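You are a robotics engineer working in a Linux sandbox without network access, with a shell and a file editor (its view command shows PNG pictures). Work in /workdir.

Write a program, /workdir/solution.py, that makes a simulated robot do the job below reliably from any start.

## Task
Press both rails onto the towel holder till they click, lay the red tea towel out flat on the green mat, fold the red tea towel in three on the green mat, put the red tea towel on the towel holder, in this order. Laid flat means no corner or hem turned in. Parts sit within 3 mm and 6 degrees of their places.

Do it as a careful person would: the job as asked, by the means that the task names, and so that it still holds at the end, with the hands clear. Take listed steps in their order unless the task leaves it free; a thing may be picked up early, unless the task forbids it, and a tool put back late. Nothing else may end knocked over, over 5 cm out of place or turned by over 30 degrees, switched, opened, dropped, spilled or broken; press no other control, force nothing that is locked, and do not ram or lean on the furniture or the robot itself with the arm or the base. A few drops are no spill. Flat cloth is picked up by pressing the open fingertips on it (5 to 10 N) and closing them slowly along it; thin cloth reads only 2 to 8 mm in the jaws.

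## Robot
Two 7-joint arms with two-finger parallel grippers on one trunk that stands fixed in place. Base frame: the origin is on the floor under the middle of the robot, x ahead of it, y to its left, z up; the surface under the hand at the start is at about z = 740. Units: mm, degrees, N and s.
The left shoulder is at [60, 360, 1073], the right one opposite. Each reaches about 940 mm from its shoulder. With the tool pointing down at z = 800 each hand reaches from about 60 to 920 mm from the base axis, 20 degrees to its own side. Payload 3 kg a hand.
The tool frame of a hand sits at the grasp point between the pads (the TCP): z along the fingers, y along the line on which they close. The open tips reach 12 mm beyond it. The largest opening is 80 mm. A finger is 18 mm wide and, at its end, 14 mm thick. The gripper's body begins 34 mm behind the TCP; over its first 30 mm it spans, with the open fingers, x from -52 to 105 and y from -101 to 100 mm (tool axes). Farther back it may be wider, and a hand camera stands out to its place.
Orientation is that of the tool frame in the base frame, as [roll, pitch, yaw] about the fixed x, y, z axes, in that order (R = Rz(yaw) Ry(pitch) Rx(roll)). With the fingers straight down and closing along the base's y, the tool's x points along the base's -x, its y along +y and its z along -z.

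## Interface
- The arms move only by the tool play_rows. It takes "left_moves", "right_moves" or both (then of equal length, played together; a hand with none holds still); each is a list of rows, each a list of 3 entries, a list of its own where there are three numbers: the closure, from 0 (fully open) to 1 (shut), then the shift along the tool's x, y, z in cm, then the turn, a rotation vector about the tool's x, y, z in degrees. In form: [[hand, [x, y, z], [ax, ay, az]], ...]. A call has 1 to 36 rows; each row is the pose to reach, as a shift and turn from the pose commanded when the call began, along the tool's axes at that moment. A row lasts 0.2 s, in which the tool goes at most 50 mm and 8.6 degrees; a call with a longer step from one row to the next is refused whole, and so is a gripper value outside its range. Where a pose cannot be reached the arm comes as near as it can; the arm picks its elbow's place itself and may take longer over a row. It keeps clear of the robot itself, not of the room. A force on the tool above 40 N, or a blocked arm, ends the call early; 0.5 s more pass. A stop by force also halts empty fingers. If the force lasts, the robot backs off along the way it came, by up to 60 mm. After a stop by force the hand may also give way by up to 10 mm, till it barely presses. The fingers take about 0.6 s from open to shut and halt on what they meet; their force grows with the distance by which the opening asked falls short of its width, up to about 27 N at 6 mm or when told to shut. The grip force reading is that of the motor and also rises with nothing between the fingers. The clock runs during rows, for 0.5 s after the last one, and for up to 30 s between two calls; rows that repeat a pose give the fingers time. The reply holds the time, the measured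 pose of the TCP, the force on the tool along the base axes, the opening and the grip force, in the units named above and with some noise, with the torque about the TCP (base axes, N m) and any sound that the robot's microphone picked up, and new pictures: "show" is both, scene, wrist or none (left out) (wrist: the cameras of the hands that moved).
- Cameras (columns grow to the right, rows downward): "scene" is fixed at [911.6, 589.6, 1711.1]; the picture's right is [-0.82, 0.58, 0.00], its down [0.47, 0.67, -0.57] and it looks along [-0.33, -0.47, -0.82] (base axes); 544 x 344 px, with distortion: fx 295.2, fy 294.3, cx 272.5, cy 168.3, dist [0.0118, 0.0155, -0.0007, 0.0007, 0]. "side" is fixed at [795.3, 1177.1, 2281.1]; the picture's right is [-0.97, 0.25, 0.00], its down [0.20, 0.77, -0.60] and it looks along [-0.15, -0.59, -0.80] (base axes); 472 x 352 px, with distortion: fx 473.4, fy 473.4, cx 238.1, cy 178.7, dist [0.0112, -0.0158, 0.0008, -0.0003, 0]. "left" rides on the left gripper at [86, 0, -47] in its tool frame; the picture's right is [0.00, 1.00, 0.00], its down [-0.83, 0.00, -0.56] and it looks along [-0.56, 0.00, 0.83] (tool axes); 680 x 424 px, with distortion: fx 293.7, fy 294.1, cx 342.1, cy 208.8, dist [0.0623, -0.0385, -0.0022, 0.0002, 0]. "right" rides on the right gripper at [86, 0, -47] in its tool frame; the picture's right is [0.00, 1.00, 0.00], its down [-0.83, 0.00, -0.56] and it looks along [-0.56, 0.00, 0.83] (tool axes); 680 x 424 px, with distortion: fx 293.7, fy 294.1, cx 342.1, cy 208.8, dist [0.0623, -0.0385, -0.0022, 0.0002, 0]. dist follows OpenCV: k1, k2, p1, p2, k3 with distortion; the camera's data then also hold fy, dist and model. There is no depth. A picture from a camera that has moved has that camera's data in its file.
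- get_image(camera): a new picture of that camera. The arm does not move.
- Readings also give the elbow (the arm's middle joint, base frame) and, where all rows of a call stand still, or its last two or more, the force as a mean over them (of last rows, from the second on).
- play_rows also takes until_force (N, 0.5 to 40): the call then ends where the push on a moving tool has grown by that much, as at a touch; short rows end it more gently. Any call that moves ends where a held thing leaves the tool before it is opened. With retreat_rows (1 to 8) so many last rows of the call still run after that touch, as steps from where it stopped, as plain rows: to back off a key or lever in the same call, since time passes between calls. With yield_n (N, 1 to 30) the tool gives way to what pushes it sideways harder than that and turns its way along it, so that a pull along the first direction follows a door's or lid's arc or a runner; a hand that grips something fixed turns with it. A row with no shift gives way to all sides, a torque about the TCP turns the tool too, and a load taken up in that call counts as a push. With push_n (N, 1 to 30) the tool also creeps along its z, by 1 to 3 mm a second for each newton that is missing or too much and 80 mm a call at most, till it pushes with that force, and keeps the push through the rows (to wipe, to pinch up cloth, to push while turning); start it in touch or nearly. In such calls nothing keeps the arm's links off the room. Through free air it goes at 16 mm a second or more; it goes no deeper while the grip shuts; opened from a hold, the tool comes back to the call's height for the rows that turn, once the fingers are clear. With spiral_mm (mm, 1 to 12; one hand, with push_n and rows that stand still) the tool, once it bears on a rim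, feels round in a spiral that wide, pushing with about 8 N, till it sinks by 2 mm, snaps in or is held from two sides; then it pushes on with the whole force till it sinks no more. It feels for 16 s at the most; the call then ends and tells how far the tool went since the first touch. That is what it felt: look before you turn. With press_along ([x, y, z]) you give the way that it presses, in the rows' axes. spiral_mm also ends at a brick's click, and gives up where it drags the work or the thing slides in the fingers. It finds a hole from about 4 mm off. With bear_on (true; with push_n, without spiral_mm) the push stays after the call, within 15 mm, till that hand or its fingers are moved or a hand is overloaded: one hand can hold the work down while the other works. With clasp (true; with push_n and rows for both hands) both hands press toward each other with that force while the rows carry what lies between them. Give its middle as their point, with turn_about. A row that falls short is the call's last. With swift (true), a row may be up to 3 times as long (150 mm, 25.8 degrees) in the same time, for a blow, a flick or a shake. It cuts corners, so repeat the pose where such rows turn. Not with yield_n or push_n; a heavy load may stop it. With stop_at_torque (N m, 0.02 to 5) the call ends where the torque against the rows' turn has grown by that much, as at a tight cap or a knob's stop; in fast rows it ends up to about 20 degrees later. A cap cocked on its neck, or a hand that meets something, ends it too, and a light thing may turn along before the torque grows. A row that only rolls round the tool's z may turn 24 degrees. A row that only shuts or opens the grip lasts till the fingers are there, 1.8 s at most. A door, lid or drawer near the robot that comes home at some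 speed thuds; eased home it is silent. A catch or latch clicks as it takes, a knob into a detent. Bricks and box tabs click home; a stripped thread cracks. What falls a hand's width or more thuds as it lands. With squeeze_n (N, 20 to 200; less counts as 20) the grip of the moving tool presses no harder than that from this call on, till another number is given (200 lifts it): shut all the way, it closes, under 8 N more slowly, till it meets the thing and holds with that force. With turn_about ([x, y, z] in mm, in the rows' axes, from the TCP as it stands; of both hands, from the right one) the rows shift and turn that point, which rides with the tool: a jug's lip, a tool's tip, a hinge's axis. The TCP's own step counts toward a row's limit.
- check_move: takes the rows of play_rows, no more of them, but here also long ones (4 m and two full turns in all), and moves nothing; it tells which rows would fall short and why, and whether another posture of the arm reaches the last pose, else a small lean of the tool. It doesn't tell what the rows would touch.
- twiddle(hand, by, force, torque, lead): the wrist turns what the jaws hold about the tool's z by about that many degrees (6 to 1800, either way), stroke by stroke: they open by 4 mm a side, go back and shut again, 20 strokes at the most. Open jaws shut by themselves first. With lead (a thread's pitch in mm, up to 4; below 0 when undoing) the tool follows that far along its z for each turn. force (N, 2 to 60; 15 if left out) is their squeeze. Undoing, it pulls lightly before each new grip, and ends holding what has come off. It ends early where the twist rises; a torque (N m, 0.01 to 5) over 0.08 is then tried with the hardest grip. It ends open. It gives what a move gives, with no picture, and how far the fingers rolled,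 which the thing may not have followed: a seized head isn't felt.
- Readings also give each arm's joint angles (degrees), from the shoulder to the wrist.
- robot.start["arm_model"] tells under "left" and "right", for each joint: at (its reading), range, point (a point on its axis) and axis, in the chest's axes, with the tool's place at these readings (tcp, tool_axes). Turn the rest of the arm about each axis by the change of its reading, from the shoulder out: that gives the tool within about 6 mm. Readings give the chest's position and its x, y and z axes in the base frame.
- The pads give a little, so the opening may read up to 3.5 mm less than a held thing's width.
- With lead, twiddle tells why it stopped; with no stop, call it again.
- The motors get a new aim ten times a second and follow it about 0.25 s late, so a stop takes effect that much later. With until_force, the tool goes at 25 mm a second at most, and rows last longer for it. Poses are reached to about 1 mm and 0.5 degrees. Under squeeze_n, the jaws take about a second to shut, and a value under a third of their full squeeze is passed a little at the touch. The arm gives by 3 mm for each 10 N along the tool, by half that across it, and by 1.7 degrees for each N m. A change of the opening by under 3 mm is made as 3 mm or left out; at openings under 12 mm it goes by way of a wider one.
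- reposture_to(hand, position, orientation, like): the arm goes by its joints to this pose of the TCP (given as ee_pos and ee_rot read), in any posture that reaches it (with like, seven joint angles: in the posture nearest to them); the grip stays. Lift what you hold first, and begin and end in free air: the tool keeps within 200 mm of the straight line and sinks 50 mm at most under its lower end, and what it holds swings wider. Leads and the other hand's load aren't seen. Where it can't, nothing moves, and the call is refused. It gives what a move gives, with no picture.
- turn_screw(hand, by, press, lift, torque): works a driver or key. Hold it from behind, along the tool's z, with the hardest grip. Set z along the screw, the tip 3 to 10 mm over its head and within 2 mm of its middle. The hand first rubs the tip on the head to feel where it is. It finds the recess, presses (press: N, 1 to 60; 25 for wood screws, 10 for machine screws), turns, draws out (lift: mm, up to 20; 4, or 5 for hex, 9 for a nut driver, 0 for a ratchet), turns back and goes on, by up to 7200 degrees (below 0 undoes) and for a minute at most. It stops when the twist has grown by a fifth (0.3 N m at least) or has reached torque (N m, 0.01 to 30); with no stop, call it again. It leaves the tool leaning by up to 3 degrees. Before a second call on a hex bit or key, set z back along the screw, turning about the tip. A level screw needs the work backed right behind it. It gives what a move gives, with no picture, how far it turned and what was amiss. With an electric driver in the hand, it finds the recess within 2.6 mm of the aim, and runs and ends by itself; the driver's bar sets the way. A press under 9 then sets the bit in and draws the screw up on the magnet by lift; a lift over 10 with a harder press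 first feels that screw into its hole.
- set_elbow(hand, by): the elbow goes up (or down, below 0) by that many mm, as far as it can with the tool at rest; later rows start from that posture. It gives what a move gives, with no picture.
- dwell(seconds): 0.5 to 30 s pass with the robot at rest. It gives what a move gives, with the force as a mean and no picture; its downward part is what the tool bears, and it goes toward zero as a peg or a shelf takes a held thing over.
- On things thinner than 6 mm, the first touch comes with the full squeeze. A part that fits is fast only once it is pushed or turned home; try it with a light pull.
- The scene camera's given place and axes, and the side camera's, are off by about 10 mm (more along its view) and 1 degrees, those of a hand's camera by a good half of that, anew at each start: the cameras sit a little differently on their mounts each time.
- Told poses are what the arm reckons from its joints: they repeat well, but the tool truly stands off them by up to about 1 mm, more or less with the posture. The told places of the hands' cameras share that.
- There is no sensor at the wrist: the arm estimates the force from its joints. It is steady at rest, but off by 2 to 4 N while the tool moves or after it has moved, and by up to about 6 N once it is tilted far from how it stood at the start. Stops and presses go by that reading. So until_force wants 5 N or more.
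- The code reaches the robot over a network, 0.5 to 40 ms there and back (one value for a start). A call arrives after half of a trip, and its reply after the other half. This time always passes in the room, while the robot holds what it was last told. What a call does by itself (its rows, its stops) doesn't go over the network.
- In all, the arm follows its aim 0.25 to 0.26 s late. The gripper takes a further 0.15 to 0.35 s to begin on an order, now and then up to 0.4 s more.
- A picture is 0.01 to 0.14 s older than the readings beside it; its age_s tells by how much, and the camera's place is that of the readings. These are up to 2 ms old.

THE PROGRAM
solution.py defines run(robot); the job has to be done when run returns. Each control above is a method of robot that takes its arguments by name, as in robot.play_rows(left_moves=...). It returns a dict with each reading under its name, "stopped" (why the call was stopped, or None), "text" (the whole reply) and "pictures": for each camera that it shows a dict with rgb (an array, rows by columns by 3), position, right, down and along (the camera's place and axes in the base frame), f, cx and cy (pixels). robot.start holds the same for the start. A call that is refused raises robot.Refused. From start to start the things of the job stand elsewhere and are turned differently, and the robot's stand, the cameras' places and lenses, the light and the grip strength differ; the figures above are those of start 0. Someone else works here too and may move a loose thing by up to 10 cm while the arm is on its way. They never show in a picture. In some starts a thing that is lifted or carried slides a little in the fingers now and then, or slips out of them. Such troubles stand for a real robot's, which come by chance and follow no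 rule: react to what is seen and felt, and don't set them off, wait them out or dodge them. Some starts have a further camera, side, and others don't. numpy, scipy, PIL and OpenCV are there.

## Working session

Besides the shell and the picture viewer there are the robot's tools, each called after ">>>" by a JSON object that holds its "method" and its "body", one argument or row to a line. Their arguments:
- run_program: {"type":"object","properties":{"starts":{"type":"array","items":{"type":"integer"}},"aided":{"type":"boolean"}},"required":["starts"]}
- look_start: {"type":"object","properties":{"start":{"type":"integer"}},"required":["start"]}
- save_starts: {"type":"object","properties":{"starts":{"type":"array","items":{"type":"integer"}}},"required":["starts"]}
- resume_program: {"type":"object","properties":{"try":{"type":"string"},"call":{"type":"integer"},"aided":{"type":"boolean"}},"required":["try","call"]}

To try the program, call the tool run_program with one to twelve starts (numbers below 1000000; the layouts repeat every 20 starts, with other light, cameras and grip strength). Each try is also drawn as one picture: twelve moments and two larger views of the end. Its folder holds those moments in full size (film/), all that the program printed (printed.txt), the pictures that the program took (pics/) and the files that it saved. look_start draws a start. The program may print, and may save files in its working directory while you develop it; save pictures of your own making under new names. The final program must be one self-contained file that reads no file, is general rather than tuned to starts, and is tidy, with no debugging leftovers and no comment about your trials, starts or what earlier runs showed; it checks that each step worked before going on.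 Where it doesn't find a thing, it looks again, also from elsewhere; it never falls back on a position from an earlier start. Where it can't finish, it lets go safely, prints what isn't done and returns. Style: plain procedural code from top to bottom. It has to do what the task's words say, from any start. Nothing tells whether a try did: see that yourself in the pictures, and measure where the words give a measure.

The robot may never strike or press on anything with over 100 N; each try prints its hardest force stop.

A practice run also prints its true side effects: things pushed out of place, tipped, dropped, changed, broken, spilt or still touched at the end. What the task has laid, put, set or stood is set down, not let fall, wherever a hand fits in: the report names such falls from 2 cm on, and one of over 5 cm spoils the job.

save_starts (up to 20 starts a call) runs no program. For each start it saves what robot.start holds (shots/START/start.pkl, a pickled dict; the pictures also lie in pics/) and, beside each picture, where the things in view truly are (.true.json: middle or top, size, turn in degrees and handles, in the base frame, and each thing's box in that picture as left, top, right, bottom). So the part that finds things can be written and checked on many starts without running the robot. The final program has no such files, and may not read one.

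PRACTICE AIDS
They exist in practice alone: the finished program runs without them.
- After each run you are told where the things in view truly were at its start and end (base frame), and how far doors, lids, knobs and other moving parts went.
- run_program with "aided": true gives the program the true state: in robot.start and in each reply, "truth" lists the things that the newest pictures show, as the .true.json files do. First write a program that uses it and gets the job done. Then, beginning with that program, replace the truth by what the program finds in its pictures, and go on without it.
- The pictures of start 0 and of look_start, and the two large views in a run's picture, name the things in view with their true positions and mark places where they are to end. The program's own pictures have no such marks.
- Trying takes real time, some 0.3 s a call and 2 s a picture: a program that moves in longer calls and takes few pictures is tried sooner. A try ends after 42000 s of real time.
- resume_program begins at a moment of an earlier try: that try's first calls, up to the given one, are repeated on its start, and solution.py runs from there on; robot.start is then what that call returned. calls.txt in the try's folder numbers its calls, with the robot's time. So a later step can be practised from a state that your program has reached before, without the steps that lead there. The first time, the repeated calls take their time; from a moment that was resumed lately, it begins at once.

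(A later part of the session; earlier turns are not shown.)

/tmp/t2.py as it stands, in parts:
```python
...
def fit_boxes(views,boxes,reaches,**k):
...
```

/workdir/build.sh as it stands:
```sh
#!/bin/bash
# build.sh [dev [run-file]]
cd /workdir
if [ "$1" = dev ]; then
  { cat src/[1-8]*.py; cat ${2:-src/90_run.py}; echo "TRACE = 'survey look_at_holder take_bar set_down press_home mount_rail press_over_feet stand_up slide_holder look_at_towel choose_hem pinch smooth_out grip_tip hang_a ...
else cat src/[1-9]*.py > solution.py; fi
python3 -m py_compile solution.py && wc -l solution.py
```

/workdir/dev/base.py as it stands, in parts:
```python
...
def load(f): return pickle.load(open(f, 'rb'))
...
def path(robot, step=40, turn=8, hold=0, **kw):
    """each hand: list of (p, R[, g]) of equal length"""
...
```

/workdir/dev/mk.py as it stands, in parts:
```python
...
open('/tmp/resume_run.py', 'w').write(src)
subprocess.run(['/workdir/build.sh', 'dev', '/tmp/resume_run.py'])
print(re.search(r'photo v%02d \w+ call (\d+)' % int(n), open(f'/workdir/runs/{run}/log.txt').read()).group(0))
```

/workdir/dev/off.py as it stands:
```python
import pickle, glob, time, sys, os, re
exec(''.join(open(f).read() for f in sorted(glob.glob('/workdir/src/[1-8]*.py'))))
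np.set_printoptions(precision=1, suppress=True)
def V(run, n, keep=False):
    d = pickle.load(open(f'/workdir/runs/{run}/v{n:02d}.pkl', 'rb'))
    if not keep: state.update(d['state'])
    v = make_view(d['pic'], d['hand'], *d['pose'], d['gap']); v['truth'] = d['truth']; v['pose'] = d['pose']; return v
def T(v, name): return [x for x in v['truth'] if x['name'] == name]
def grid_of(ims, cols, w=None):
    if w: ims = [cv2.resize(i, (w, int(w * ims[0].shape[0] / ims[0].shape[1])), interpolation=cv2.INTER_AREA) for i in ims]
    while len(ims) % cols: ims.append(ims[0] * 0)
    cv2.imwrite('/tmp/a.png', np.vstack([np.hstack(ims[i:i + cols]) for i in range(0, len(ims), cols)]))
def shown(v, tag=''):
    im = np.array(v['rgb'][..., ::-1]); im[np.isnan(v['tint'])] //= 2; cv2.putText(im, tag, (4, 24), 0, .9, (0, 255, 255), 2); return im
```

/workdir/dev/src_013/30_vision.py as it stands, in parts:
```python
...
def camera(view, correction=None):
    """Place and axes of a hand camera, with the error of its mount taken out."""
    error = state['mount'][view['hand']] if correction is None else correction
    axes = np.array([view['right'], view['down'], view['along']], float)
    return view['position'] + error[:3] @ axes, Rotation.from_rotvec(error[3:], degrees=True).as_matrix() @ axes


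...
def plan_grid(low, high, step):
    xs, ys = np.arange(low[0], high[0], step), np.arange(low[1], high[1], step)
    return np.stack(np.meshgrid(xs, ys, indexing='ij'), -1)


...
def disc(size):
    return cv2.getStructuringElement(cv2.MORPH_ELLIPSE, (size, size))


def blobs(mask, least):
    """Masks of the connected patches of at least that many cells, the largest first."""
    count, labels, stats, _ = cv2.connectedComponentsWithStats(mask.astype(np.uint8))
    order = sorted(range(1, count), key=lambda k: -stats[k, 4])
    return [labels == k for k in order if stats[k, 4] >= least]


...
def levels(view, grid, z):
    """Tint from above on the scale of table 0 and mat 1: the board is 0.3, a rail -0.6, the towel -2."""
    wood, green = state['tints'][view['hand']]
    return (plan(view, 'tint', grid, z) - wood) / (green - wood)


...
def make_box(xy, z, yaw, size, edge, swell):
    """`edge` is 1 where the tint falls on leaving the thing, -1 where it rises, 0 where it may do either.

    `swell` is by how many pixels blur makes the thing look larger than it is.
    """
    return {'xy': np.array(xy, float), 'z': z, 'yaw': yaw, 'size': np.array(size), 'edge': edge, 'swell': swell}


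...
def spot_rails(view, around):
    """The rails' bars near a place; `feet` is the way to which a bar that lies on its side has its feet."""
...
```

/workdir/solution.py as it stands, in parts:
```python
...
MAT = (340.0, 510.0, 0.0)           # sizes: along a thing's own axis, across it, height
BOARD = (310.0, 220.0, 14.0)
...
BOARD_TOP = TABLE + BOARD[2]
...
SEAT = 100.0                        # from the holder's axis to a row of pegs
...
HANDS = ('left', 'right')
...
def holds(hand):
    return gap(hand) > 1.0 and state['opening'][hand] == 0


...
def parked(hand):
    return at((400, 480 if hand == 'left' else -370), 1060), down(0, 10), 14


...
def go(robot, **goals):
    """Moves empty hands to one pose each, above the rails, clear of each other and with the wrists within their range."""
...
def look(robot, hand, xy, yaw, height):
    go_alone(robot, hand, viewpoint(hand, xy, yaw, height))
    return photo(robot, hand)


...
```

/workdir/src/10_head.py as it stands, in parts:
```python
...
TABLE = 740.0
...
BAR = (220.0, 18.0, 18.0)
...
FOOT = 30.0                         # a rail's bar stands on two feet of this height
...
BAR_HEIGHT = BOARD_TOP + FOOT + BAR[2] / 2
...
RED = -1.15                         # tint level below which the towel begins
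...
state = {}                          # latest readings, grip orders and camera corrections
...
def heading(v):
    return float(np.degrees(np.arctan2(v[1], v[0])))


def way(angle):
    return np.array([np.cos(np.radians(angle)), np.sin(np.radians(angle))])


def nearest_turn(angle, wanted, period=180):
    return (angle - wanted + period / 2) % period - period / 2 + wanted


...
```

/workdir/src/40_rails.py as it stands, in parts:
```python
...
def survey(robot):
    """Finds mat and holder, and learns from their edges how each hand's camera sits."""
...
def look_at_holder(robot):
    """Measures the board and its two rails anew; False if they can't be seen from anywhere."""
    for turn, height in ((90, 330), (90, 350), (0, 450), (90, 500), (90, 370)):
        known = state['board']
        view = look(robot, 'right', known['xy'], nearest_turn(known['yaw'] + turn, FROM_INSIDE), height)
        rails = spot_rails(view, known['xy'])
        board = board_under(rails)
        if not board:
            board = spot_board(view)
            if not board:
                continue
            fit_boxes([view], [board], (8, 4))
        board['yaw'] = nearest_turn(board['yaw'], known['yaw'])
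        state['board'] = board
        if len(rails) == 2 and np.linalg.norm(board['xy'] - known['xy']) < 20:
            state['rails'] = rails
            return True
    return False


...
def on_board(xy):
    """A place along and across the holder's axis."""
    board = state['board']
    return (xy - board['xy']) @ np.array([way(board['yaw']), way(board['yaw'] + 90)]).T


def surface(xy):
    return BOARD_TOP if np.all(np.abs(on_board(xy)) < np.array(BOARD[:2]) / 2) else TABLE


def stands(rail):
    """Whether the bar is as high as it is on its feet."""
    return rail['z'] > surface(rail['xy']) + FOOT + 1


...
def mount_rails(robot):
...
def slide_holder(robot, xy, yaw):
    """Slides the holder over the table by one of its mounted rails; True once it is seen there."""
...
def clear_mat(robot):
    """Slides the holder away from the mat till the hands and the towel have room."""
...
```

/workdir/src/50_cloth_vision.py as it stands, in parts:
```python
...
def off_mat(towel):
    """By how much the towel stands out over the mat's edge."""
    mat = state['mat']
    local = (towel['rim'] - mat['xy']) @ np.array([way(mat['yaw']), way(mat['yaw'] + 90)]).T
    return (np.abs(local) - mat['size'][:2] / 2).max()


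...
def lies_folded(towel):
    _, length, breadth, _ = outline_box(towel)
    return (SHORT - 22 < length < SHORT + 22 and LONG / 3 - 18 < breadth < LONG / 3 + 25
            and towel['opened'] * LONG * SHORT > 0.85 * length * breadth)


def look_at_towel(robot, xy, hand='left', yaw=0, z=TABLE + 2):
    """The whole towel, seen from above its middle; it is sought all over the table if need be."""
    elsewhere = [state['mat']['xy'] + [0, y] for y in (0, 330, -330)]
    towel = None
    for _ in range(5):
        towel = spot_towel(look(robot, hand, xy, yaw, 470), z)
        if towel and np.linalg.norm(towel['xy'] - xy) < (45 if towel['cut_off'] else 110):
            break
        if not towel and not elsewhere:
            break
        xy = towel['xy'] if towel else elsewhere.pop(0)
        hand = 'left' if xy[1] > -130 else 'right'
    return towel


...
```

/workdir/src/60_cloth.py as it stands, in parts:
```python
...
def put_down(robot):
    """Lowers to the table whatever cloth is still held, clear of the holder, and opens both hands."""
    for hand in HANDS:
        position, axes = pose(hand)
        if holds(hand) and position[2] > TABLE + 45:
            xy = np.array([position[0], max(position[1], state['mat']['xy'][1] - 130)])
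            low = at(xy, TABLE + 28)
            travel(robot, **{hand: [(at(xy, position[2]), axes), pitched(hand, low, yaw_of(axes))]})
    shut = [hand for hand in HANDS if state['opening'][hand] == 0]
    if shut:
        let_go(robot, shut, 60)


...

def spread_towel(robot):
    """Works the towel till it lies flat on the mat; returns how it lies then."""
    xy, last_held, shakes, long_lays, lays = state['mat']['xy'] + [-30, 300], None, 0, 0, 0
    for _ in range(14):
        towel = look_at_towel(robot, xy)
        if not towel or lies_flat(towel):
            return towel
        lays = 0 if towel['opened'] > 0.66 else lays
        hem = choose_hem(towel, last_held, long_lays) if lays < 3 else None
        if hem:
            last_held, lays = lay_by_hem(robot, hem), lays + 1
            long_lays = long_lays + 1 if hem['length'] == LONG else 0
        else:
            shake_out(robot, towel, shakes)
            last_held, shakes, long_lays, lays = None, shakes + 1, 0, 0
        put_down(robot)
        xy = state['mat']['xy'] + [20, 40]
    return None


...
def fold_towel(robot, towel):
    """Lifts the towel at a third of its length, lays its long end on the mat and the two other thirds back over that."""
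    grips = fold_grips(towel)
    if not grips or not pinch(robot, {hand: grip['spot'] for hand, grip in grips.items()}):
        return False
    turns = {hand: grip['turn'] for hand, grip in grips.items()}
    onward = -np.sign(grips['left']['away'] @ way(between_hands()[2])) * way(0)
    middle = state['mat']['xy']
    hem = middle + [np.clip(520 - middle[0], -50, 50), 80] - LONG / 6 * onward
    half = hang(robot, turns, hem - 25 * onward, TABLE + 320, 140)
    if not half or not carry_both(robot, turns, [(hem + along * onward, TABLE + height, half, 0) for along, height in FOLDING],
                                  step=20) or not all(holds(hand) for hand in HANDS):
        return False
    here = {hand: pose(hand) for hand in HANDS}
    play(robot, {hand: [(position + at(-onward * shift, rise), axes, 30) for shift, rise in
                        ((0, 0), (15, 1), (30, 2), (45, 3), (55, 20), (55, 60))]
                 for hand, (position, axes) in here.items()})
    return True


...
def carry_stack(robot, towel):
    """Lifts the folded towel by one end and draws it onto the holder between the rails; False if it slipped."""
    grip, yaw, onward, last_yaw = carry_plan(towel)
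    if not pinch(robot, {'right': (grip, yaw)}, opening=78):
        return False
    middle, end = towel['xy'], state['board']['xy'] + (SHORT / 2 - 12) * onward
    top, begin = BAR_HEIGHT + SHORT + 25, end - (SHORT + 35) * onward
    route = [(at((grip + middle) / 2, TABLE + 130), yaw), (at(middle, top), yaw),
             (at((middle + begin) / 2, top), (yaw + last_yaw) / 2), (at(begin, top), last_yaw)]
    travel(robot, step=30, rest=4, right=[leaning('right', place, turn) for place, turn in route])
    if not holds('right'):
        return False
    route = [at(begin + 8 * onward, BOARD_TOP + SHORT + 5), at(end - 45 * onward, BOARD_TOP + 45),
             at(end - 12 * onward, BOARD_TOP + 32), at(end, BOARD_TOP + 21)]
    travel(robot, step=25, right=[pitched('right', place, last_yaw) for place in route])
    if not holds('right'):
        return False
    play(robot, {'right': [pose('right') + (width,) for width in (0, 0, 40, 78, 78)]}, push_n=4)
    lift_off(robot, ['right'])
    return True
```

```bash
cd /workdir; cat > /tmp/t1.py <<'EOF'
exec(open('/workdir/dev/off.py').read())
def cands(view, around):
    grid = plan_grid(around - 330, around + 330, 1.5)
    level = levels(view, grid, BAR_HEIGHT)
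    cloth = cv2.dilate(cv2.morphologyEx((level < RED).astype(np.uint8), cv2.MORPH_CLOSE, disc(11)), disc(5))
    dark = cv2.morphologyEx(((level < -0.28) & (cloth == 0)).astype(np.uint8), cv2.MORPH_OPEN, disc(5))
    out=[]
    for blob in blobs(dark, 800):
        bar = cv2.morphologyEx(blob.astype(np.uint8), cv2.MORPH_OPEN, disc(7)) > 0
        points = grid[bar]
        if not 600 < len(points) < 4200: continue
        nan = np.isnan(level[cv2.dilate(blob.astype(np.uint8), disc(5)) > 0]).sum()
        axis = np.linalg.eigh(np.cov(points.T))[1][:, 1]
        side = np.array([-axis[1], axis[0]])
        along, across = points @ axis, points @ side
        if not 160 < np.ptp(along) < 250 or np.ptp(across) > 70: continue
        place, _ = camera(view)
        xy = axis * (along.min() + along.max()) / 2 + side * np.median(across)
        scale = (BAR[0] + 3) / np.ptp(along)
        rail = make_box(place[:2] + (xy - place[:2]) * scale, place[2] + (BAR_HEIGHT - place[2]) * scale, heading(axis), BAR, -1, -0.7)
        fit=dict(rail); fit_boxes([view], [fit], (6, 3), free_height=True)
        fix=dict(rail); fit_boxes([view], [fix], (5, 3))
        out.append((rail,fit,fix,nan))
    return out
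rows=[]
for run in sorted(glob.glob('/workdir/runs/01[23]_start*'))+['/workdir/runs/018_start14','/workdir/runs/019_start5']:
    log=open(run+'/log.txt').read().splitlines(); inside=False; first=False
    for l in log:
        if '> look_at_holder' in l: inside=True; k=0
        elif '< look_at_holder' in l: inside=False
        elif inside and 'photo v' in l:
            n=int(re.search(r'photo v(\d+)',l).group(1)); v=V(os.path.basename(run),n); k+=1
            tr=T(v,'side rail')
            c=cands(v,state['board']['xy'])
            for t in tr:
                m=[x for x in c if np.linalg.norm(x[0]['xy']-t['centre'][:2])<25]
                if not m: rows.append((os.path.basename(run),n,k,t,None)); continue
                e=[]
                for b in m[0][:3]:
                    d=b['xy']-t['centre'][:2]; a=way(t['yaw']+90)
                    e.append((d@a,d@way(t['yaw']),b['z']-(t['foot_top_z'][1]-9),nearest_turn(b['yaw']-t['yaw']-90,0),b.get('support',0)))
                rows.append((os.path.basename(run),n,k,t,(e,m[0][3])))
pickle.dump(rows,open('/tmp/rails_rows.pkl','wb'))
print(len(rows), sum(r[4] is None for r in rows))
for r in rows:
    if r[4] is None: print(r[:3], r[3]['centre'], r[3]['tilt'])
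ok=[r for r in rows if r[4] and r[3]['tilt']<3]
E=np.array([r[4][0] for r in ok]); nan=np.array([r[4][1] for r in ok])
for j,name in enumerate(['blob','fit','fix']):
    for sel,lab in ((nan==0,'clear'),(nan>0,'nan')):
        e=E[sel,j]; print(name,lab,len(e),'mean',e.mean(0),'sd',e.std(0),'max',np.abs(e).max(0))
good=E[:,1,4]>0.6
print('fit good',good.mean(),E[good,1].std(0),np.abs(E[good,1]).max(0))
print('blob where fit bad',E[~good,0].std(0),np.abs(E[~good,0]).max(0))
EOF
time python3 /tmp/t1.py
```

```text
814 138
('012_start1', 7, 1) [666.0, -175.0, 778.0] 0
('012_start1', 13, 2) [621.0, -231.0, 778.0] 0
('012_start1', 13, 2) [666.0, -175.0, 778.0] 0
('012_start1', 14, 3) [621.0, -231.0, 778.0] 0
('012_start1', 14, 3) [666.0, -175.0, 778.0] 0
('012_start1', 15, 4) [621.0, -231.0, 778.0] 0
('012_start1', 15, 4) [666.0, -175.0, 778.0] 0
('012_start1', 16, 5) [621.0, -231.0, 778.0] 0
('012_start1', 16, 5) [666.0, -175.0, 778.0] 0
('012_start1', 21, 2) [621.0, -231.0, 778.0] 0
('012_start1', 21, 2) [666.0, -175.0, 778.0] 0
('012_start1', 22, 3) [621.0, -231.0, 778.0] 0
('012_start1', 22, 3) [666.0, -175.0, 778.0] 0
('012_start1', 23, 4) [621.0, -231.0, 778.0] 0
('012_start1', 23, 4) [666.0, -175.0, 778.0] 0
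('012_start1', 24, 5) [621.0, -231.0, 778.0] 0
('012_start1', 24, 5) [666.0, -175.0, 778.0] 0
('012_start1', 28, 1) [621.0, -231.0, 778.0] 0
('012_start1', 28, 1) [666.0, -175.0, 778.0] 0
('012_start1', 29, 2) [621.0, -231.0, 778.0] 0
('012_start1', 29, 2) [666.0, -175.0, 778.0] 0
('012_start1', 34, 2) [621.0, -231.0, 778.0] 0
('012_start1', 34, 2) [666.0, -175.0, 778.0] 0
('012_start1', 35, 3) [621.0, -231.0, 778.0] 0
('012_start1', 35, 3) [666.0, -175.0, 778.0] 0
('012_start1', 36, 4) [621.0, -231.0, 778.0] 0
('012_start1', 36, 4) [666.0, -175.0, 778.0] 0
('012_start1', 37, 5) [621.0, -231.0, 778.0] 0
('012_start1', 37, 5) [666.0, -175.0, 778.0] 0
('012_start1', 41, 1) [621.0, -231.0, 778.0] 0
('012_start1', 41, 1) [666.0, -175.0, 778.0] 0
('012_start1', 42, 2) [621.0, -231.0, 778.0] 0
('012_start1', 42, 2) [666.0, -175.0, 778.0] 0
('012_start1', 47, 2) [621.0, -231.0, 778.0] 0
('012_start1', 47, 2) [666.0, -175.0, 778.0] 0
('012_start1', 48, 3) [621.0, -231.0, 778.0] 0
('012_start1', 48, 3) [666.0, -175.0, 778.0] 0
('012_start1', 49, 4) [621.0, -231.0, 778.0] 0
('012_start1', 49, 4) [666.0, -175.0, 778.0] 0
('012_start1', 50, 5) [621.0, -231.0, 778.0] 0
('012_start1', 50, 5) [666.0, -175.0, 778.0] 0
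('012_start1', 54, 1) [621.0, -231.0, 778.0] 0
('012_start1', 54, 1) [666.0, -175.0, 778.0] 0
('012_start1', 60, 2) [621.0, -231.0, 778.0] 0
('012_start1', 60, 2) [666.0, -175.0, 778.0] 0
('012_start1', 61, 3) [621.0, -231.0, 778.0] 0
('012_start1', 61, 3) [666.0, -175.0, 778.0] 0
('012_start1', 62, 4) [621.0, -231.0, 778.0] 0
('012_start1', 62, 4) [666.0, -175.0, 778.0] 0
('012_start1', 63, 5) [621.0, -231.0, 778.0] 0
('012_start1', 63, 5) [666.0, -175.0, 778.0] 0
('012_start1', 68, 2) [621.0, -231.0, 778.0] 0
('012_start1', 68, 2) [666.0, -175.0, 778.0] 0
('012_start1', 69, 3) [621.0, -231.0, 778.0] 0
('012_start1', 69, 3) [666.0, -175.0, 778.0] 0
('012_start1', 70, 4) [621.0, -231.0, 778.0] 0
('012_start1', 70, 4) [666.0, -175.0, 778.0] 0
('012_start1', 71, 5) [621.0, -231.0, 778.0] 0
('012_start1', 71, 5) [666.0, -175.0, 778.0] 0
('012_start14', 8, 2) [682.0, -431.0, 778.0] 0
('012_start14', 8, 2) [703.0, -362.0, 778.0] 0
('012_start14', 12, 2) [682.0, -431.0, 778.0] 0
('012_start14', 12, 2) [703.0, -362.0, 778.0] 0
('012_start14', 16, 2) [682.0, -431.0, 778.0] 0
('012_start14', 16, 2) [703.0, -362.0, 778.0] 0
('012_start14', 20, 2) [682.0, -431.0, 778.0] 0
('012_start14', 20, 2) [703.0, -362.0, 778.0] 0
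('012_start14', 24, 2) [682.0, -431.0, 778.0] 0
('012_start14', 24, 2) [703.0, -362.0, 778.0] 0
('012_start14', 28, 2) [682.0, -431.0, 778.0] 0
('012_start14', 28, 2) [703.0, -362.0, 778.0] 0
('012_start14', 32, 2) [682.0, -431.0, 778.0] 0
('012_start14', 32, 2) [703.0, -362.0, 778.0] 0
('012_start19', 15, 3) [640.0, -375.0, 778.0] 0
('012_start19', 19, 2) [640.0, -375.0, 778.0] 0
('012_start19', 24, 2) [640.0, -379.0, 778.0] 0
('012_start19', 29, 2) [733.0, -556.0, 778.0] 0
('012_start19', 29, 2) [640.0, -379.0, 778.0] 0
('012_start19', 30, 3) [733.0, -556.0, 778.0] 0
('012_start19', 30, 3) [640.0, -379.0, 778.0] 0
('012_start19', 31, 4) [640.0, -379.0, 778.0] 0
('012_start19', 37, 2) [640.0, -379.0, 778.0] 0
('012_start19', 42, 2) [640.0, -379.0, 778.0] 0
('012_start19', 47, 2) [640.0, -379.0, 778.0] 0
('012_start3', 12, 2) [448.0, -280.0, 778.0] 0
('012_start3', 12, 2) [455.0, -209.0, 778.0] 0
('012_start3', 28, 2) [448.0, -280.0, 778.0] 0
('012_start3', 28, 2) [455.0, -208.0, 778.0] 0
('012_start6', 24, 3) [686.0, -368.0, 778.0] 0
('012_start6', 25, 4) [686.0, -368.0, 778.0] 0
('012_start7', 16, 2) [601.0, -273.0, 778.0] 0
('012_start7', 16, 2) [565.0, -335.0, 778.0] 0
('012_start7', 20, 2) [601.0, -273.0, 778.0] 0
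('012_start7', 20, 2) [565.0, -335.0, 778.0] 0
('012_start7', 26, 2) [601.0, -273.0, 778.0] 0
('012_start7', 26, 2) [565.0, -335.0, 778.0] 0
('012_start8', 8, 2) [605.0, -346.0, 778.0] 0
('012_start8', 8, 2) [598.0, -418.0, 778.0] 0
('012_start8', 12, 2) [605.0, -346.0, 778.0] 0
('012_start8', 12, 2) [598.0, -418.0, 778.0] 0
('012_start8', 16, 2) [605.0, -346.0, 778.0] 0
('012_start8', 16, 2) [598.0, -418.0, 778.0] 0
('012_start8', 20, 2) [605.0, -346.0, 778.0] 0
('012_start8', 20, 2) [598.0, -418.0, 778.0] 0
('012_start8', 24, 2) [605.0, -346.0, 778.0] 0
('012_start8', 24, 2) [598.0, -418.0, 778.0] 0
('012_start8', 28, 2) [605.0, -346.0, 778.0] 0
('012_start8', 28, 2) [598.0, -418.0, 778.0] 0
('012_start8', 32, 2) [605.0, -346.0, 778.0] 0
('012_start8', 32, 2) [598.0, -418.0, 778.0] 0
('012_start8', 36, 2) [605.0, -346.0, 778.0] 0
('012_start8', 36, 2) [598.0, -418.0, 778.0] 0
('012_start8', 40, 2) [605.0, -346.0, 778.0] 0
('012_start8', 40, 2) [598.0, -418.0, 778.0] 0
('012_start8', 44, 2) [605.0, -346.0, 778.0] 0
('012_start8', 44, 2) [598.0, -418.0, 778.0] 0
('012_start9', 12, 2) [489.0, -347.0, 778.0] 0
('012_start9', 12, 2) [512.0, -415.0, 778.0] 0
('012_start9', 20, 2) [489.0, -347.0, 778.0] 0
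('012_start9', 20, 2) [512.0, -415.0, 778.0] 0
('012_start9', 36, 2) [489.0, -347.0, 778.0] 0
('012_start9', 36, 2) [512.0, -415.0, 778.0] 0
('012_start9', 40, 2) [489.0, -347.0, 778.0] 0
('012_start9', 40, 2) [512.0, -415.0, 778.0] 0
('013_start0', 14, 2) [537.0, -412.0, 778.0] 0
('013_start1', 16, 1) [580.0, -281.0, 778.0] 0
('013_start1', 17, 2) [580.0, -281.0, 778.0] 0
('013_start1', 18, 3) [580.0, -281.0, 778.0] 0
('013_start1', 19, 4) [580.0, -281.0, 778.0] 0
('013_start1', 20, 5) [580.0, -281.0, 778.0] 0
('013_start6', 12, 2) [716.0, -363.0, 778.0] 0
('013_start6', 17, 2) [517.0, -525.0, 778.0] 0
('013_start9', 12, 2) [532.0, -476.0, 778.0] 0
('019_start5', 8, 1) [560.0, -17.0, 764.0] 0
('019_start5', 9, 2) [560.0, -17.0, 764.0] 0
('019_start5', 10, 3) [560.0, -17.0, 764.0] 0
('019_start5', 11, 4) [560.0, -17.0, 764.0] 0
('019_start5', 12, 5) [560.0, -17.0, 764.0] 0
blob clear 587 mean [-0.2  0.1 -2.9  0.1  0. ] sd [1.2 1.8 2.6 0.5 0. ] max [ 4.7  8.3 12.1  5.9  0. ]
blob nan 62 mean [  1.    0.  -32.4   0.2   0. ] sd [ 4.5  6.4 32.4  0.4  0. ] max [ 9.2 12.8 90.6  1.4  0. ]
fit clear 587 mean [-0.5 -0.1 -0.6  0.1  1. ] sd [4.2 3.8 7.5 0.5 0.2] max [86.6 72.8 94.1  1.9  1.1]
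fit nan 62 mean [  3.6  -3.6 -46.6   0.1   0.8] sd [17.7 20.1 56.3  0.4  0.3] max [ 79.6  95.8 185.8   1.4   1. ]
fix clear 587 mean [-0.3 -0.  -2.9  0.1  0.9] sd [1.2 1.5 2.6 0.5 0.2] max [ 6.3  6.6 12.1  2.5  1.1]
fix nan 62 mean [  1.2  -0.2 -32.4   0.2   0.7] sd [ 5.5  6.7 32.4  0.5  0.2] max [10.5 13.7 90.6  1.7  1. ]
fit good 0.9291217257318952 [ 5.4  7.  22.9  0.4  0.1] [ 79.6  95.8 185.8   1.9   1.1]
blob where fit bad [1.4 2.8 4.1 0.8 0. ] [ 4.4  7.4 20.   2.7  0. ]
real	0m43.029s
user	1m16.471s
sys	0m2.104s
```

```bash
cd /workdir; cat > /tmp/t2.py <<'EOF'
import pickle, numpy as np
np.set_printoptions(precision=2,suppress=True)
rows=pickle.load(open('/tmp/rails_rows.pkl','rb'))
ok=[r for r in rows if r[4] and r[3]['tilt']<3 and r[4][1]==0 and not r[0].startswith('012')]
E=np.array([r[4][0] for r in ok]); K=np.array([r[2] for r in ok])
for j,name in enumerate(['blob','fit','fix']):
    e=E[:,j]; print(name,len(e),'med',np.median(e,0),'p50',np.percentile(np.abs(e),50,0),'p90',np.percentile(np.abs(e),90,0),'p99',np.percentile(np.abs(e),99,0))
import collections
by=collections.defaultdict(list)
for r,e in zip(ok,E): by[r[0]].append(e)
for k,v in by.items():
    v=np.array(v); print(k,len(v),'blob z',v[:,0,2].mean().round(1),v[:,0,2].std().round(1),v[:,0,2].min().round(1),v[:,0,2].max().round(1),'fit z',np.median(v[:,1,2]).round(1), 'minsup',v[:,2,4].min().round(2))
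print([(r[:3],r[4][1],np.round(r[4][0][0],1)) for r in rows if r[4] and r[4][1]>0 and not r[0].startswith('012')])
EOF
python3 /tmp/t2.py
```

```text
blob 194 med [-0.24 -0.24 -1.12 -0.1   0.  ] p50 [0.73 1.24 1.29 0.25 0.  ] p90 [2.05 2.92 5.32 0.61 0.  ] p99 [3.7  4.66 9.1  1.37 0.  ]
fit 194 med [-0.31 -0.19  0.3  -0.12  1.  ] p50 [0.67 0.52 2.08 0.25 1.  ] p90 [2.72 1.6  5.43 0.8  1.06] p99 [19.52  8.67 15.15  1.47  1.06]
fix 194 med [-0.36 -0.22 -1.12 -0.13  0.72] p50 [0.87 0.74 1.29 0.3  0.72] p90 [2.31 2.66 5.32 0.97 1.  ] p99 [3.49 4.77 9.1  1.6  1.06]
013_start0 18 blob z -2.5 3.2 -12.1 1.8 fit z 0.9 minsup 0.44
013_start1 15 blob z -0.1 1.7 -5.3 1.5 fit z -1.9 minsup 0.38
013_start14 8 blob z 0.1 1.3 -1.7 2.0 fit z 0.3 minsup 0.46
013_start19 12 blob z 0.2 1.0 -1.9 1.9 fit z 2.4 minsup 0.34
013_start2 14 blob z -0.0 1.0 -1.2 0.9 fit z 1.5 minsup 0.56
013_start3 24 blob z -1.5 1.5 -7.4 0.2 fit z 1.0 minsup 0.43
013_start4 8 blob z -0.5 0.8 -1.8 0.6 fit z -0.2 minsup 0.49
013_start5 17 blob z -1.8 1.4 -5.3 -0.1 fit z -0.7 minsup 0.65
013_start6 18 blob z -2.2 3.4 -7.3 2.5 fit z 1.4 minsup 0.43
013_start7 12 blob z -1.6 2.2 -7.2 1.0 fit z -0.2 minsup 0.41
013_start8 17 blob z -1.9 2.0 -7.3 1.5 fit z 0.3 minsup 0.4
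013_start9 13 blob z -2.7 3.2 -9.1 1.1 fit z 0.8 minsup 0.35
018_start14 2 blob z 0.3 0.1 0.2 0.4 fit z 1.2 minsup 0.63
019_start5 16 blob z -3.5 2.8 -9.5 0.1 fit z 3.8 minsup 0.46
[(('013_start0', 19, 2), np.int64(275), array([-0.1,  3.5, -7.2,  1.4,  0. ])), (('013_start1', 9, 1), np.int64(322), array([-1.7, -0.7,  1.1,  0.5,  0. ])), (('013_start1', 12, 1), np.int64(327), array([-0.4, -0.5,  2. ,  0.3,  0. ])), (('013_start8', 9, 1), np.int64(3), array([-0.4, -2.2,  0.6,  0. ,  0. ])), (('013_start8', 12, 1), np.int64(10), array([-0.1, -2.3,  1.5,  0.4,  0. ])), (('013_start8', 15, 1), np.int64(6), array([-0.1, -2.2,  1.2, -0.2,  0. ])), (('019_start5', 5, 2), np.int64(220), array([-2. , -4. , -1.8, -0.3,  0. ])), (('019_start5', 17, 2), np.int64(229), array([-2. , -3.7, -1.8, -0.3,  0. ]))]
```

```bash
cd /workdir; python3 - <<'EOF'
import re
p='src/30_vision.py'; s=open(p).read()
old=s[s.index("    for blob in blobs(dark, 800):"):]
new='''    for blob in blobs(dark, 800):
        points = grid[cv2.morphologyEx(blob.astype(np.uint8), cv2.MORPH_OPEN, disc(7)) > 0]
        if not 600 < len(points) < 4200:
            continue
        axis = np.linalg.eigh(np.cov(points.T))[1][:, 1]
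        side = np.array([-axis[1], axis[0]])
        along, across = points @ axis, points @ side
        xy = axis * (along.min() + along.max()) / 2 + side * np.median(across)
        past_ends = xy + np.outer([-1, 1], axis) * (np.ptp(along) / 2 + 7)
        if not 160 < np.ptp(along) < 250 or np.ptp(across) > 70 or np.isnan(levels(view, past_ends[None], BAR_HEIGHT)).any():
            continue
        place, _ = camera(view)
        scale = (BAR[0] + 2.5) / np.ptp(along)
        rough = make_box(place[:2] + (xy - place[:2]) * scale, place[2] + (BAR_HEIGHT - place[2]) * scale,
                         heading(axis), BAR, -1, -0.7)
        rough['feet'] = side * np.sign(across.mean() - np.median(across))
        fine = dict(rough)
        fit_boxes([view], [fine], (6, 3), free_height=True)
        agreed = fine['support'] > 0.7 and np.linalg.norm(fine['xy'] - rough['xy']) < 5 and abs(fine['z'] - rough['z']) < 13
        rail = dict(fine, z=(fine['z'] + rough['z']) / 2) if agreed else rough
        if TABLE - 5 < rail['z'] < BAR_HEIGHT + 25:
            rails.append(rail)
    return rails
'''
s=s.replace(old,new); open(p,'w').write(s)
p='src/40_rails.py'; s=open(p).read()
s=s.replace("surface(rail['xy']) + FOOT + 1","surface(rail['xy']) + FOOT - 1")
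s=s.replace("((90, 330), (90, 350), (0, 450), (90, 500), (90, 370))","((90, 355), (90, 385), (0, 450), (90, 500), (90, 370))")
open(p,'w').write(s)
EOF
cat > /tmp/t1.py <<'EOF'
exec(open('/workdir/dev/off.py').read())
np.set_printoptions(precision=2,suppress=True)
E=[];miss=[];extra=[]
for run in sorted(glob.glob('/workdir/runs/013_start*'))+['/workdir/runs/018_start14','/workdir/runs/019_start5']:
    log=open(run+'/log.txt').read().splitlines(); inside=False
    for l in log:
        if '> look_at_holder' in l: inside=True; k=0
        elif '< look_at_holder' in l: inside=False
        elif inside and 'photo v' in l:
            n=int(re.search(r'photo v(\d+)',l).group(1)); v=V(os.path.basename(run),n); k+=1
            tr=T(v,'side rail'); c=spot_rails(v,state['board']['xy']); used=0
            for t in tr:
                m=[x for x in c if np.linalg.norm(x['xy']-t['centre'][:2])<25]
                if not m: miss.append((os.path.basename(run),n,k,t['centre'],t['tilt'])); continue
                b=m[0]; used+=1; d=b['xy']-t['centre'][:2]
                if t['tilt']<3: E.append((d@way(t['yaw']+90),d@way(t['yaw']),b['z']-(t['foot_top_z'][1]-9),nearest_turn(b['yaw']-t['yaw']-90,0),'support' in b))
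                else: print('tilted',os.path.basename(run),n,t['tilt'],round(b['z']),stands(b))
            if used<len(c): extra.append((run,n))
e=np.array(E); print(len(e),'med',np.median(e,0),'p90',np.percentile(np.abs(e),90,0),'max',np.abs(e).max(0),e[:,4].mean()); print(miss); print(extra)
EOF
python3 /tmp/t1.py
```

```text
tilted 013_start5 9 72 773 False
tilted 013_start5 10 72 774 False
tilted 013_start5 11 72 773 False
tilted 013_start5 13 69 775 False
tilted 013_start5 14 69 777 False
tilted 013_start5 16 70 776 False
tilted 013_start5 18 70 774 False
tilted 013_start5 20 69 776 False
tilted 013_start5 21 69 777 False
tilted 013_start5 23 70 775 False
tilted 013_start5 25 69 776 False
tilted 013_start5 26 69 777 False
tilted 013_start5 28 68 777 False
tilted 013_start5 30 72 773 False
tilted 013_start5 31 72 772 False
tilted 019_start5 1 72 773 False
tilted 019_start5 2 72 772 False
tilted 019_start5 4 72 774 False
tilted 019_start5 5 72 773 False
tilted 019_start5 6 72 772 False
202 med [-0.29 -0.19 -0.26 -0.11  1.  ] p90 [2.2  1.92 2.59 0.68 1.  ] max [ 4.4   4.92 11.07  1.5   1.  ] 0.7970297029702971
[('013_start0', 14, 2, [537.0, -412.0, 778.0], 0), ('013_start1', 16, 1, [580.0, -281.0, 778.0], 0), ('013_start1', 17, 2, [580.0, -281.0, 778.0], 0), ('013_start1', 18, 3, [580.0, -281.0, 778.0], 0), ('013_start1', 19, 4, [580.0, -281.0, 778.0], 0), ('013_start1', 20, 5, [580.0, -281.0, 778.0], 0), ('013_start6', 12, 2, [716.0, -363.0, 778.0], 0), ('013_start6', 17, 2, [517.0, -525.0, 778.0], 0), ('013_start9', 12, 2, [532.0, -476.0, 778.0], 0), ('019_start5', 8, 1, [560.0, -17.0, 764.0], 0), ('019_start5', 9, 2, [560.0, -17.0, 764.0], 0), ('019_start5', 10, 3, [560.0, -17.0, 764.0], 0), ('019_start5', 11, 4, [560.0, -17.0, 764.0], 0), ('019_start5', 12, 5, [560.0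, -17.0, 764.0], 0)]
[('/workdir/runs/013_start1', 20)]
```

```bash
cd /workdir; cat > /tmp/t2.py <<'EOF'
exec(open('/workdir/dev/off.py').read())
grid_of([shown(V(r,n),r+str(n)) for r,n in [('013_start1',16),('013_start1',18),('013_start0',14),('013_start6',12),('013_start6',17),('013_start9',12)]],3,520)
EOF
python3 /tmp/t2.py
```

```text
(no output)
```

View /tmp/a.png

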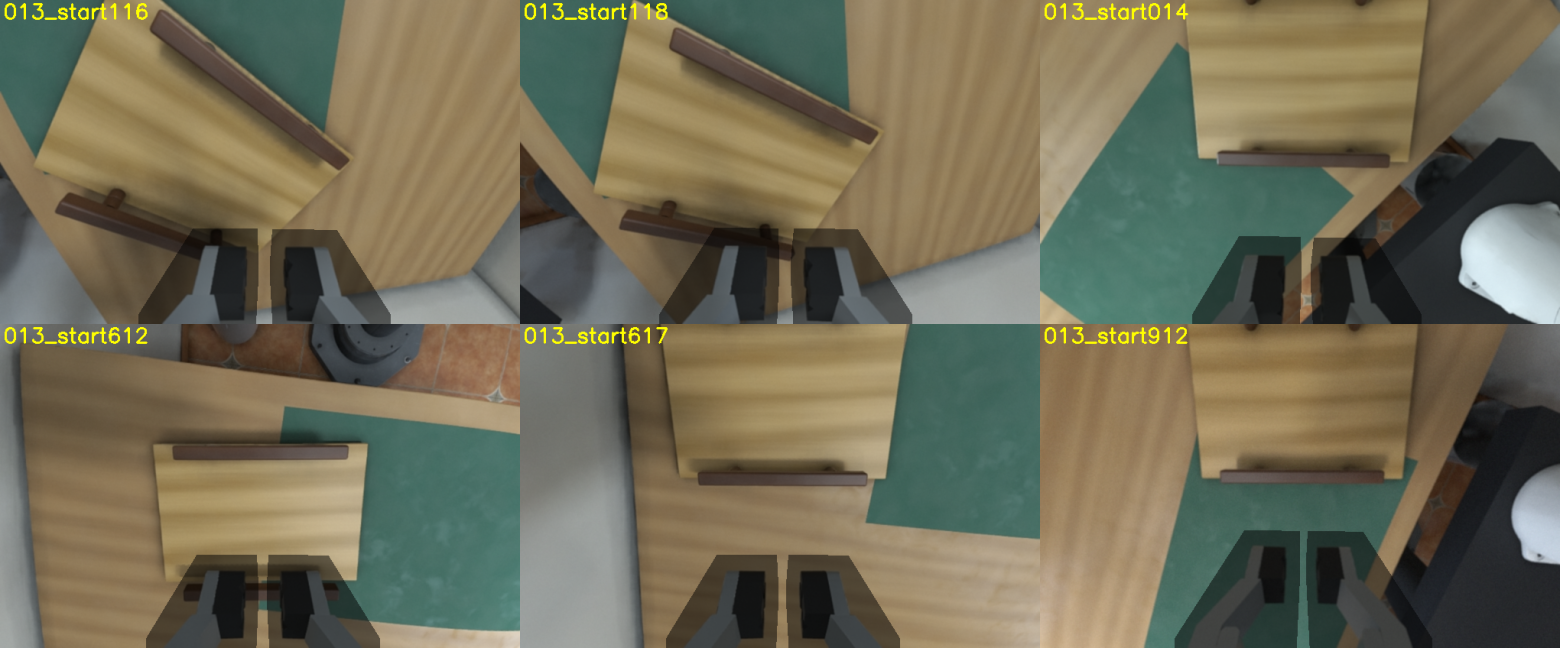

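```bash
cd /workdir; cat > src/90_run.py <<'EOF'
# ---------------------------------------------------------------- the job

def stow_towel(robot, towel, home):
    """Slides the holder back beside the folded towel and lays that on it; True once it is seen lying there."""
    beside = np.array([home['xy'][0], min(home['xy'][1], towel['rim'][:, 1].min() - 200)])
    if not slide_holder(robot, beside, home['yaw']):
        return False
    for _ in range(3):
        towel = look_at_towel(robot, towel['xy'])
        if not towel or not lies_folded(towel):
            return False
        carried = carry_stack(robot, towel)
        put_down(robot)
        if carried:
            look_at_holder(robot)
            towel = look_at_towel(robot, state['board']['xy'], 'right', BOARD_TOP + 6)
            if not towel or lies_folded(towel) and on_holder(towel):
                return bool(towel)
    return False


def do_job(robot):
    """Goes through the steps in their order; returns what is left undone, or None."""
    if not survey(robot):
        return 'the mat or the holder was not found, so nothing was begun'
    if not mount_rails(robot):
        return 'the rails are not both clicked on; the towel was not begun'
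    home = dict(state['board'])
    if not clear_mat(robot):
        return 'the holder could not be slid clear of the mat; the towel was not begun'
    undone, xy = 'the towel is not folded in three and on the holder', state['mat']['xy'] + [0, MAT[1] / 2]
    for _ in range(4):
        towel = spread_towel(robot, xy)
        if not towel:
            undone = 'the towel is not laid flat, folded or on the holder'
            break
        folded = fold_towel(robot, towel)
        put_down(robot)
        xy = state['mat']['xy']
        towel = folded and look_at_towel(robot, xy + [0, 60])
        if towel and lies_folded(towel) and off_mat(towel) < 2:
            if stow_towel(robot, towel, home):
                undone = None
                break
            clear_mat(robot)
    if np.linalg.norm(state['board']['xy'] - home['xy']) > 30 and not slide_holder(robot, home['xy'], home['yaw']):
        return (undone + '; ' if undone else '') + 'the holder is not back in its place'
    return undone


def run(robot):
    state.update(readings=robot.start, opening={hand: 80 for hand in HANDS}, clicks=0, tints={},
                 mount={hand: np.zeros(6) for hand in HANDS})
    try:
        undone = do_job(robot)
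    except robot.Refused as refusal:
        undone = f'the job broke off at a refused move ({refusal})'
    put_down(robot)
    go(robot, **{hand: parked(hand) for hand in HANDS})
    print(f'Not done: {undone}.' if undone else 'Done: both rails clicked on, the towel folded in three and on the holder.')
EOF
python3 - <<'EOF'
p='/workdir/src/50_cloth_vision.py'; s=open(p).read()
s=s.replace("def look_at_towel(robot, xy, hand='left', yaw=0, z=TABLE + 2):","def look_at_towel(robot, xy, hand='left', z=TABLE + 2):").replace("look(robot, hand, xy, yaw, 470)","look(robot, hand, xy, 0, 470)")
s=s.replace('''def look_at_towel(''','''def on_holder(towel):
    return np.all(np.abs(on_board(towel['rim'])).max(0) < [BOARD[0] / 2 + 12, SEAT])


def look_at_towel(''',1)
open(p,'w').write(s)
p='/workdir/src/60_cloth.py'; s=open(p).read()
s=s.replace('''def spread_towel(robot):''','''def spread_towel(robot, xy):''').replace("    xy, last_held, shakes, long_lays, lays = state['mat']['xy'] + [-30, 300], None, 0, 0, 0","    last_held, shakes, long_lays, lays = None, 0, 0, 0")
s=s.replace("((0, 0), (15, 1), (30, 2), (45, 3), (55, 20), (55, 60))","((0, 0), (13, 1), (26, 2), (38, 3), (47, 20), (47, 60))")
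s=s.replace("{'right': (grip, yaw)}, opening=78)","{'right': (grip, yaw)}, opening=68)").replace("(0, 0, 40, 78, 78)","(0, 0, 40, 80, 80)")
s=s.replace('''        if holds(hand) and position[2] > TABLE + 45:''','''        if holds(hand) and position[2] > surface(position[:2]) + 45:''')
open(p,'w').write(s)
p='/workdir/build.sh'; s=open(p).read()
s=s.replace("lies_folded carry_stack","lies_folded carry_stack stow_towel on_holder do_job")
open(p,'w').write(s)
EOF
{ echo "LIMIT = 6500"; cat src/90_run.py; } > /tmp/run_dev.py; ./build.sh dev /tmp/run_dev.py; python3 -m pyflakes solution.py 2>/dev/null | head; grep -n "home\|state\['board'\] =\|board.update" src/40_rails.py
```

```text
1375 solution.py
52:        state['board'] = board
110:def press_home(robot, clicks):
120:    """Sets a standing rail over one row of pegs, feels for them, and presses it home; True if it clicked."""
139:            press_home(robot, clicks)
234:            board.update(xy=np.array(xy), yaw=board['yaw'] + turn)
```

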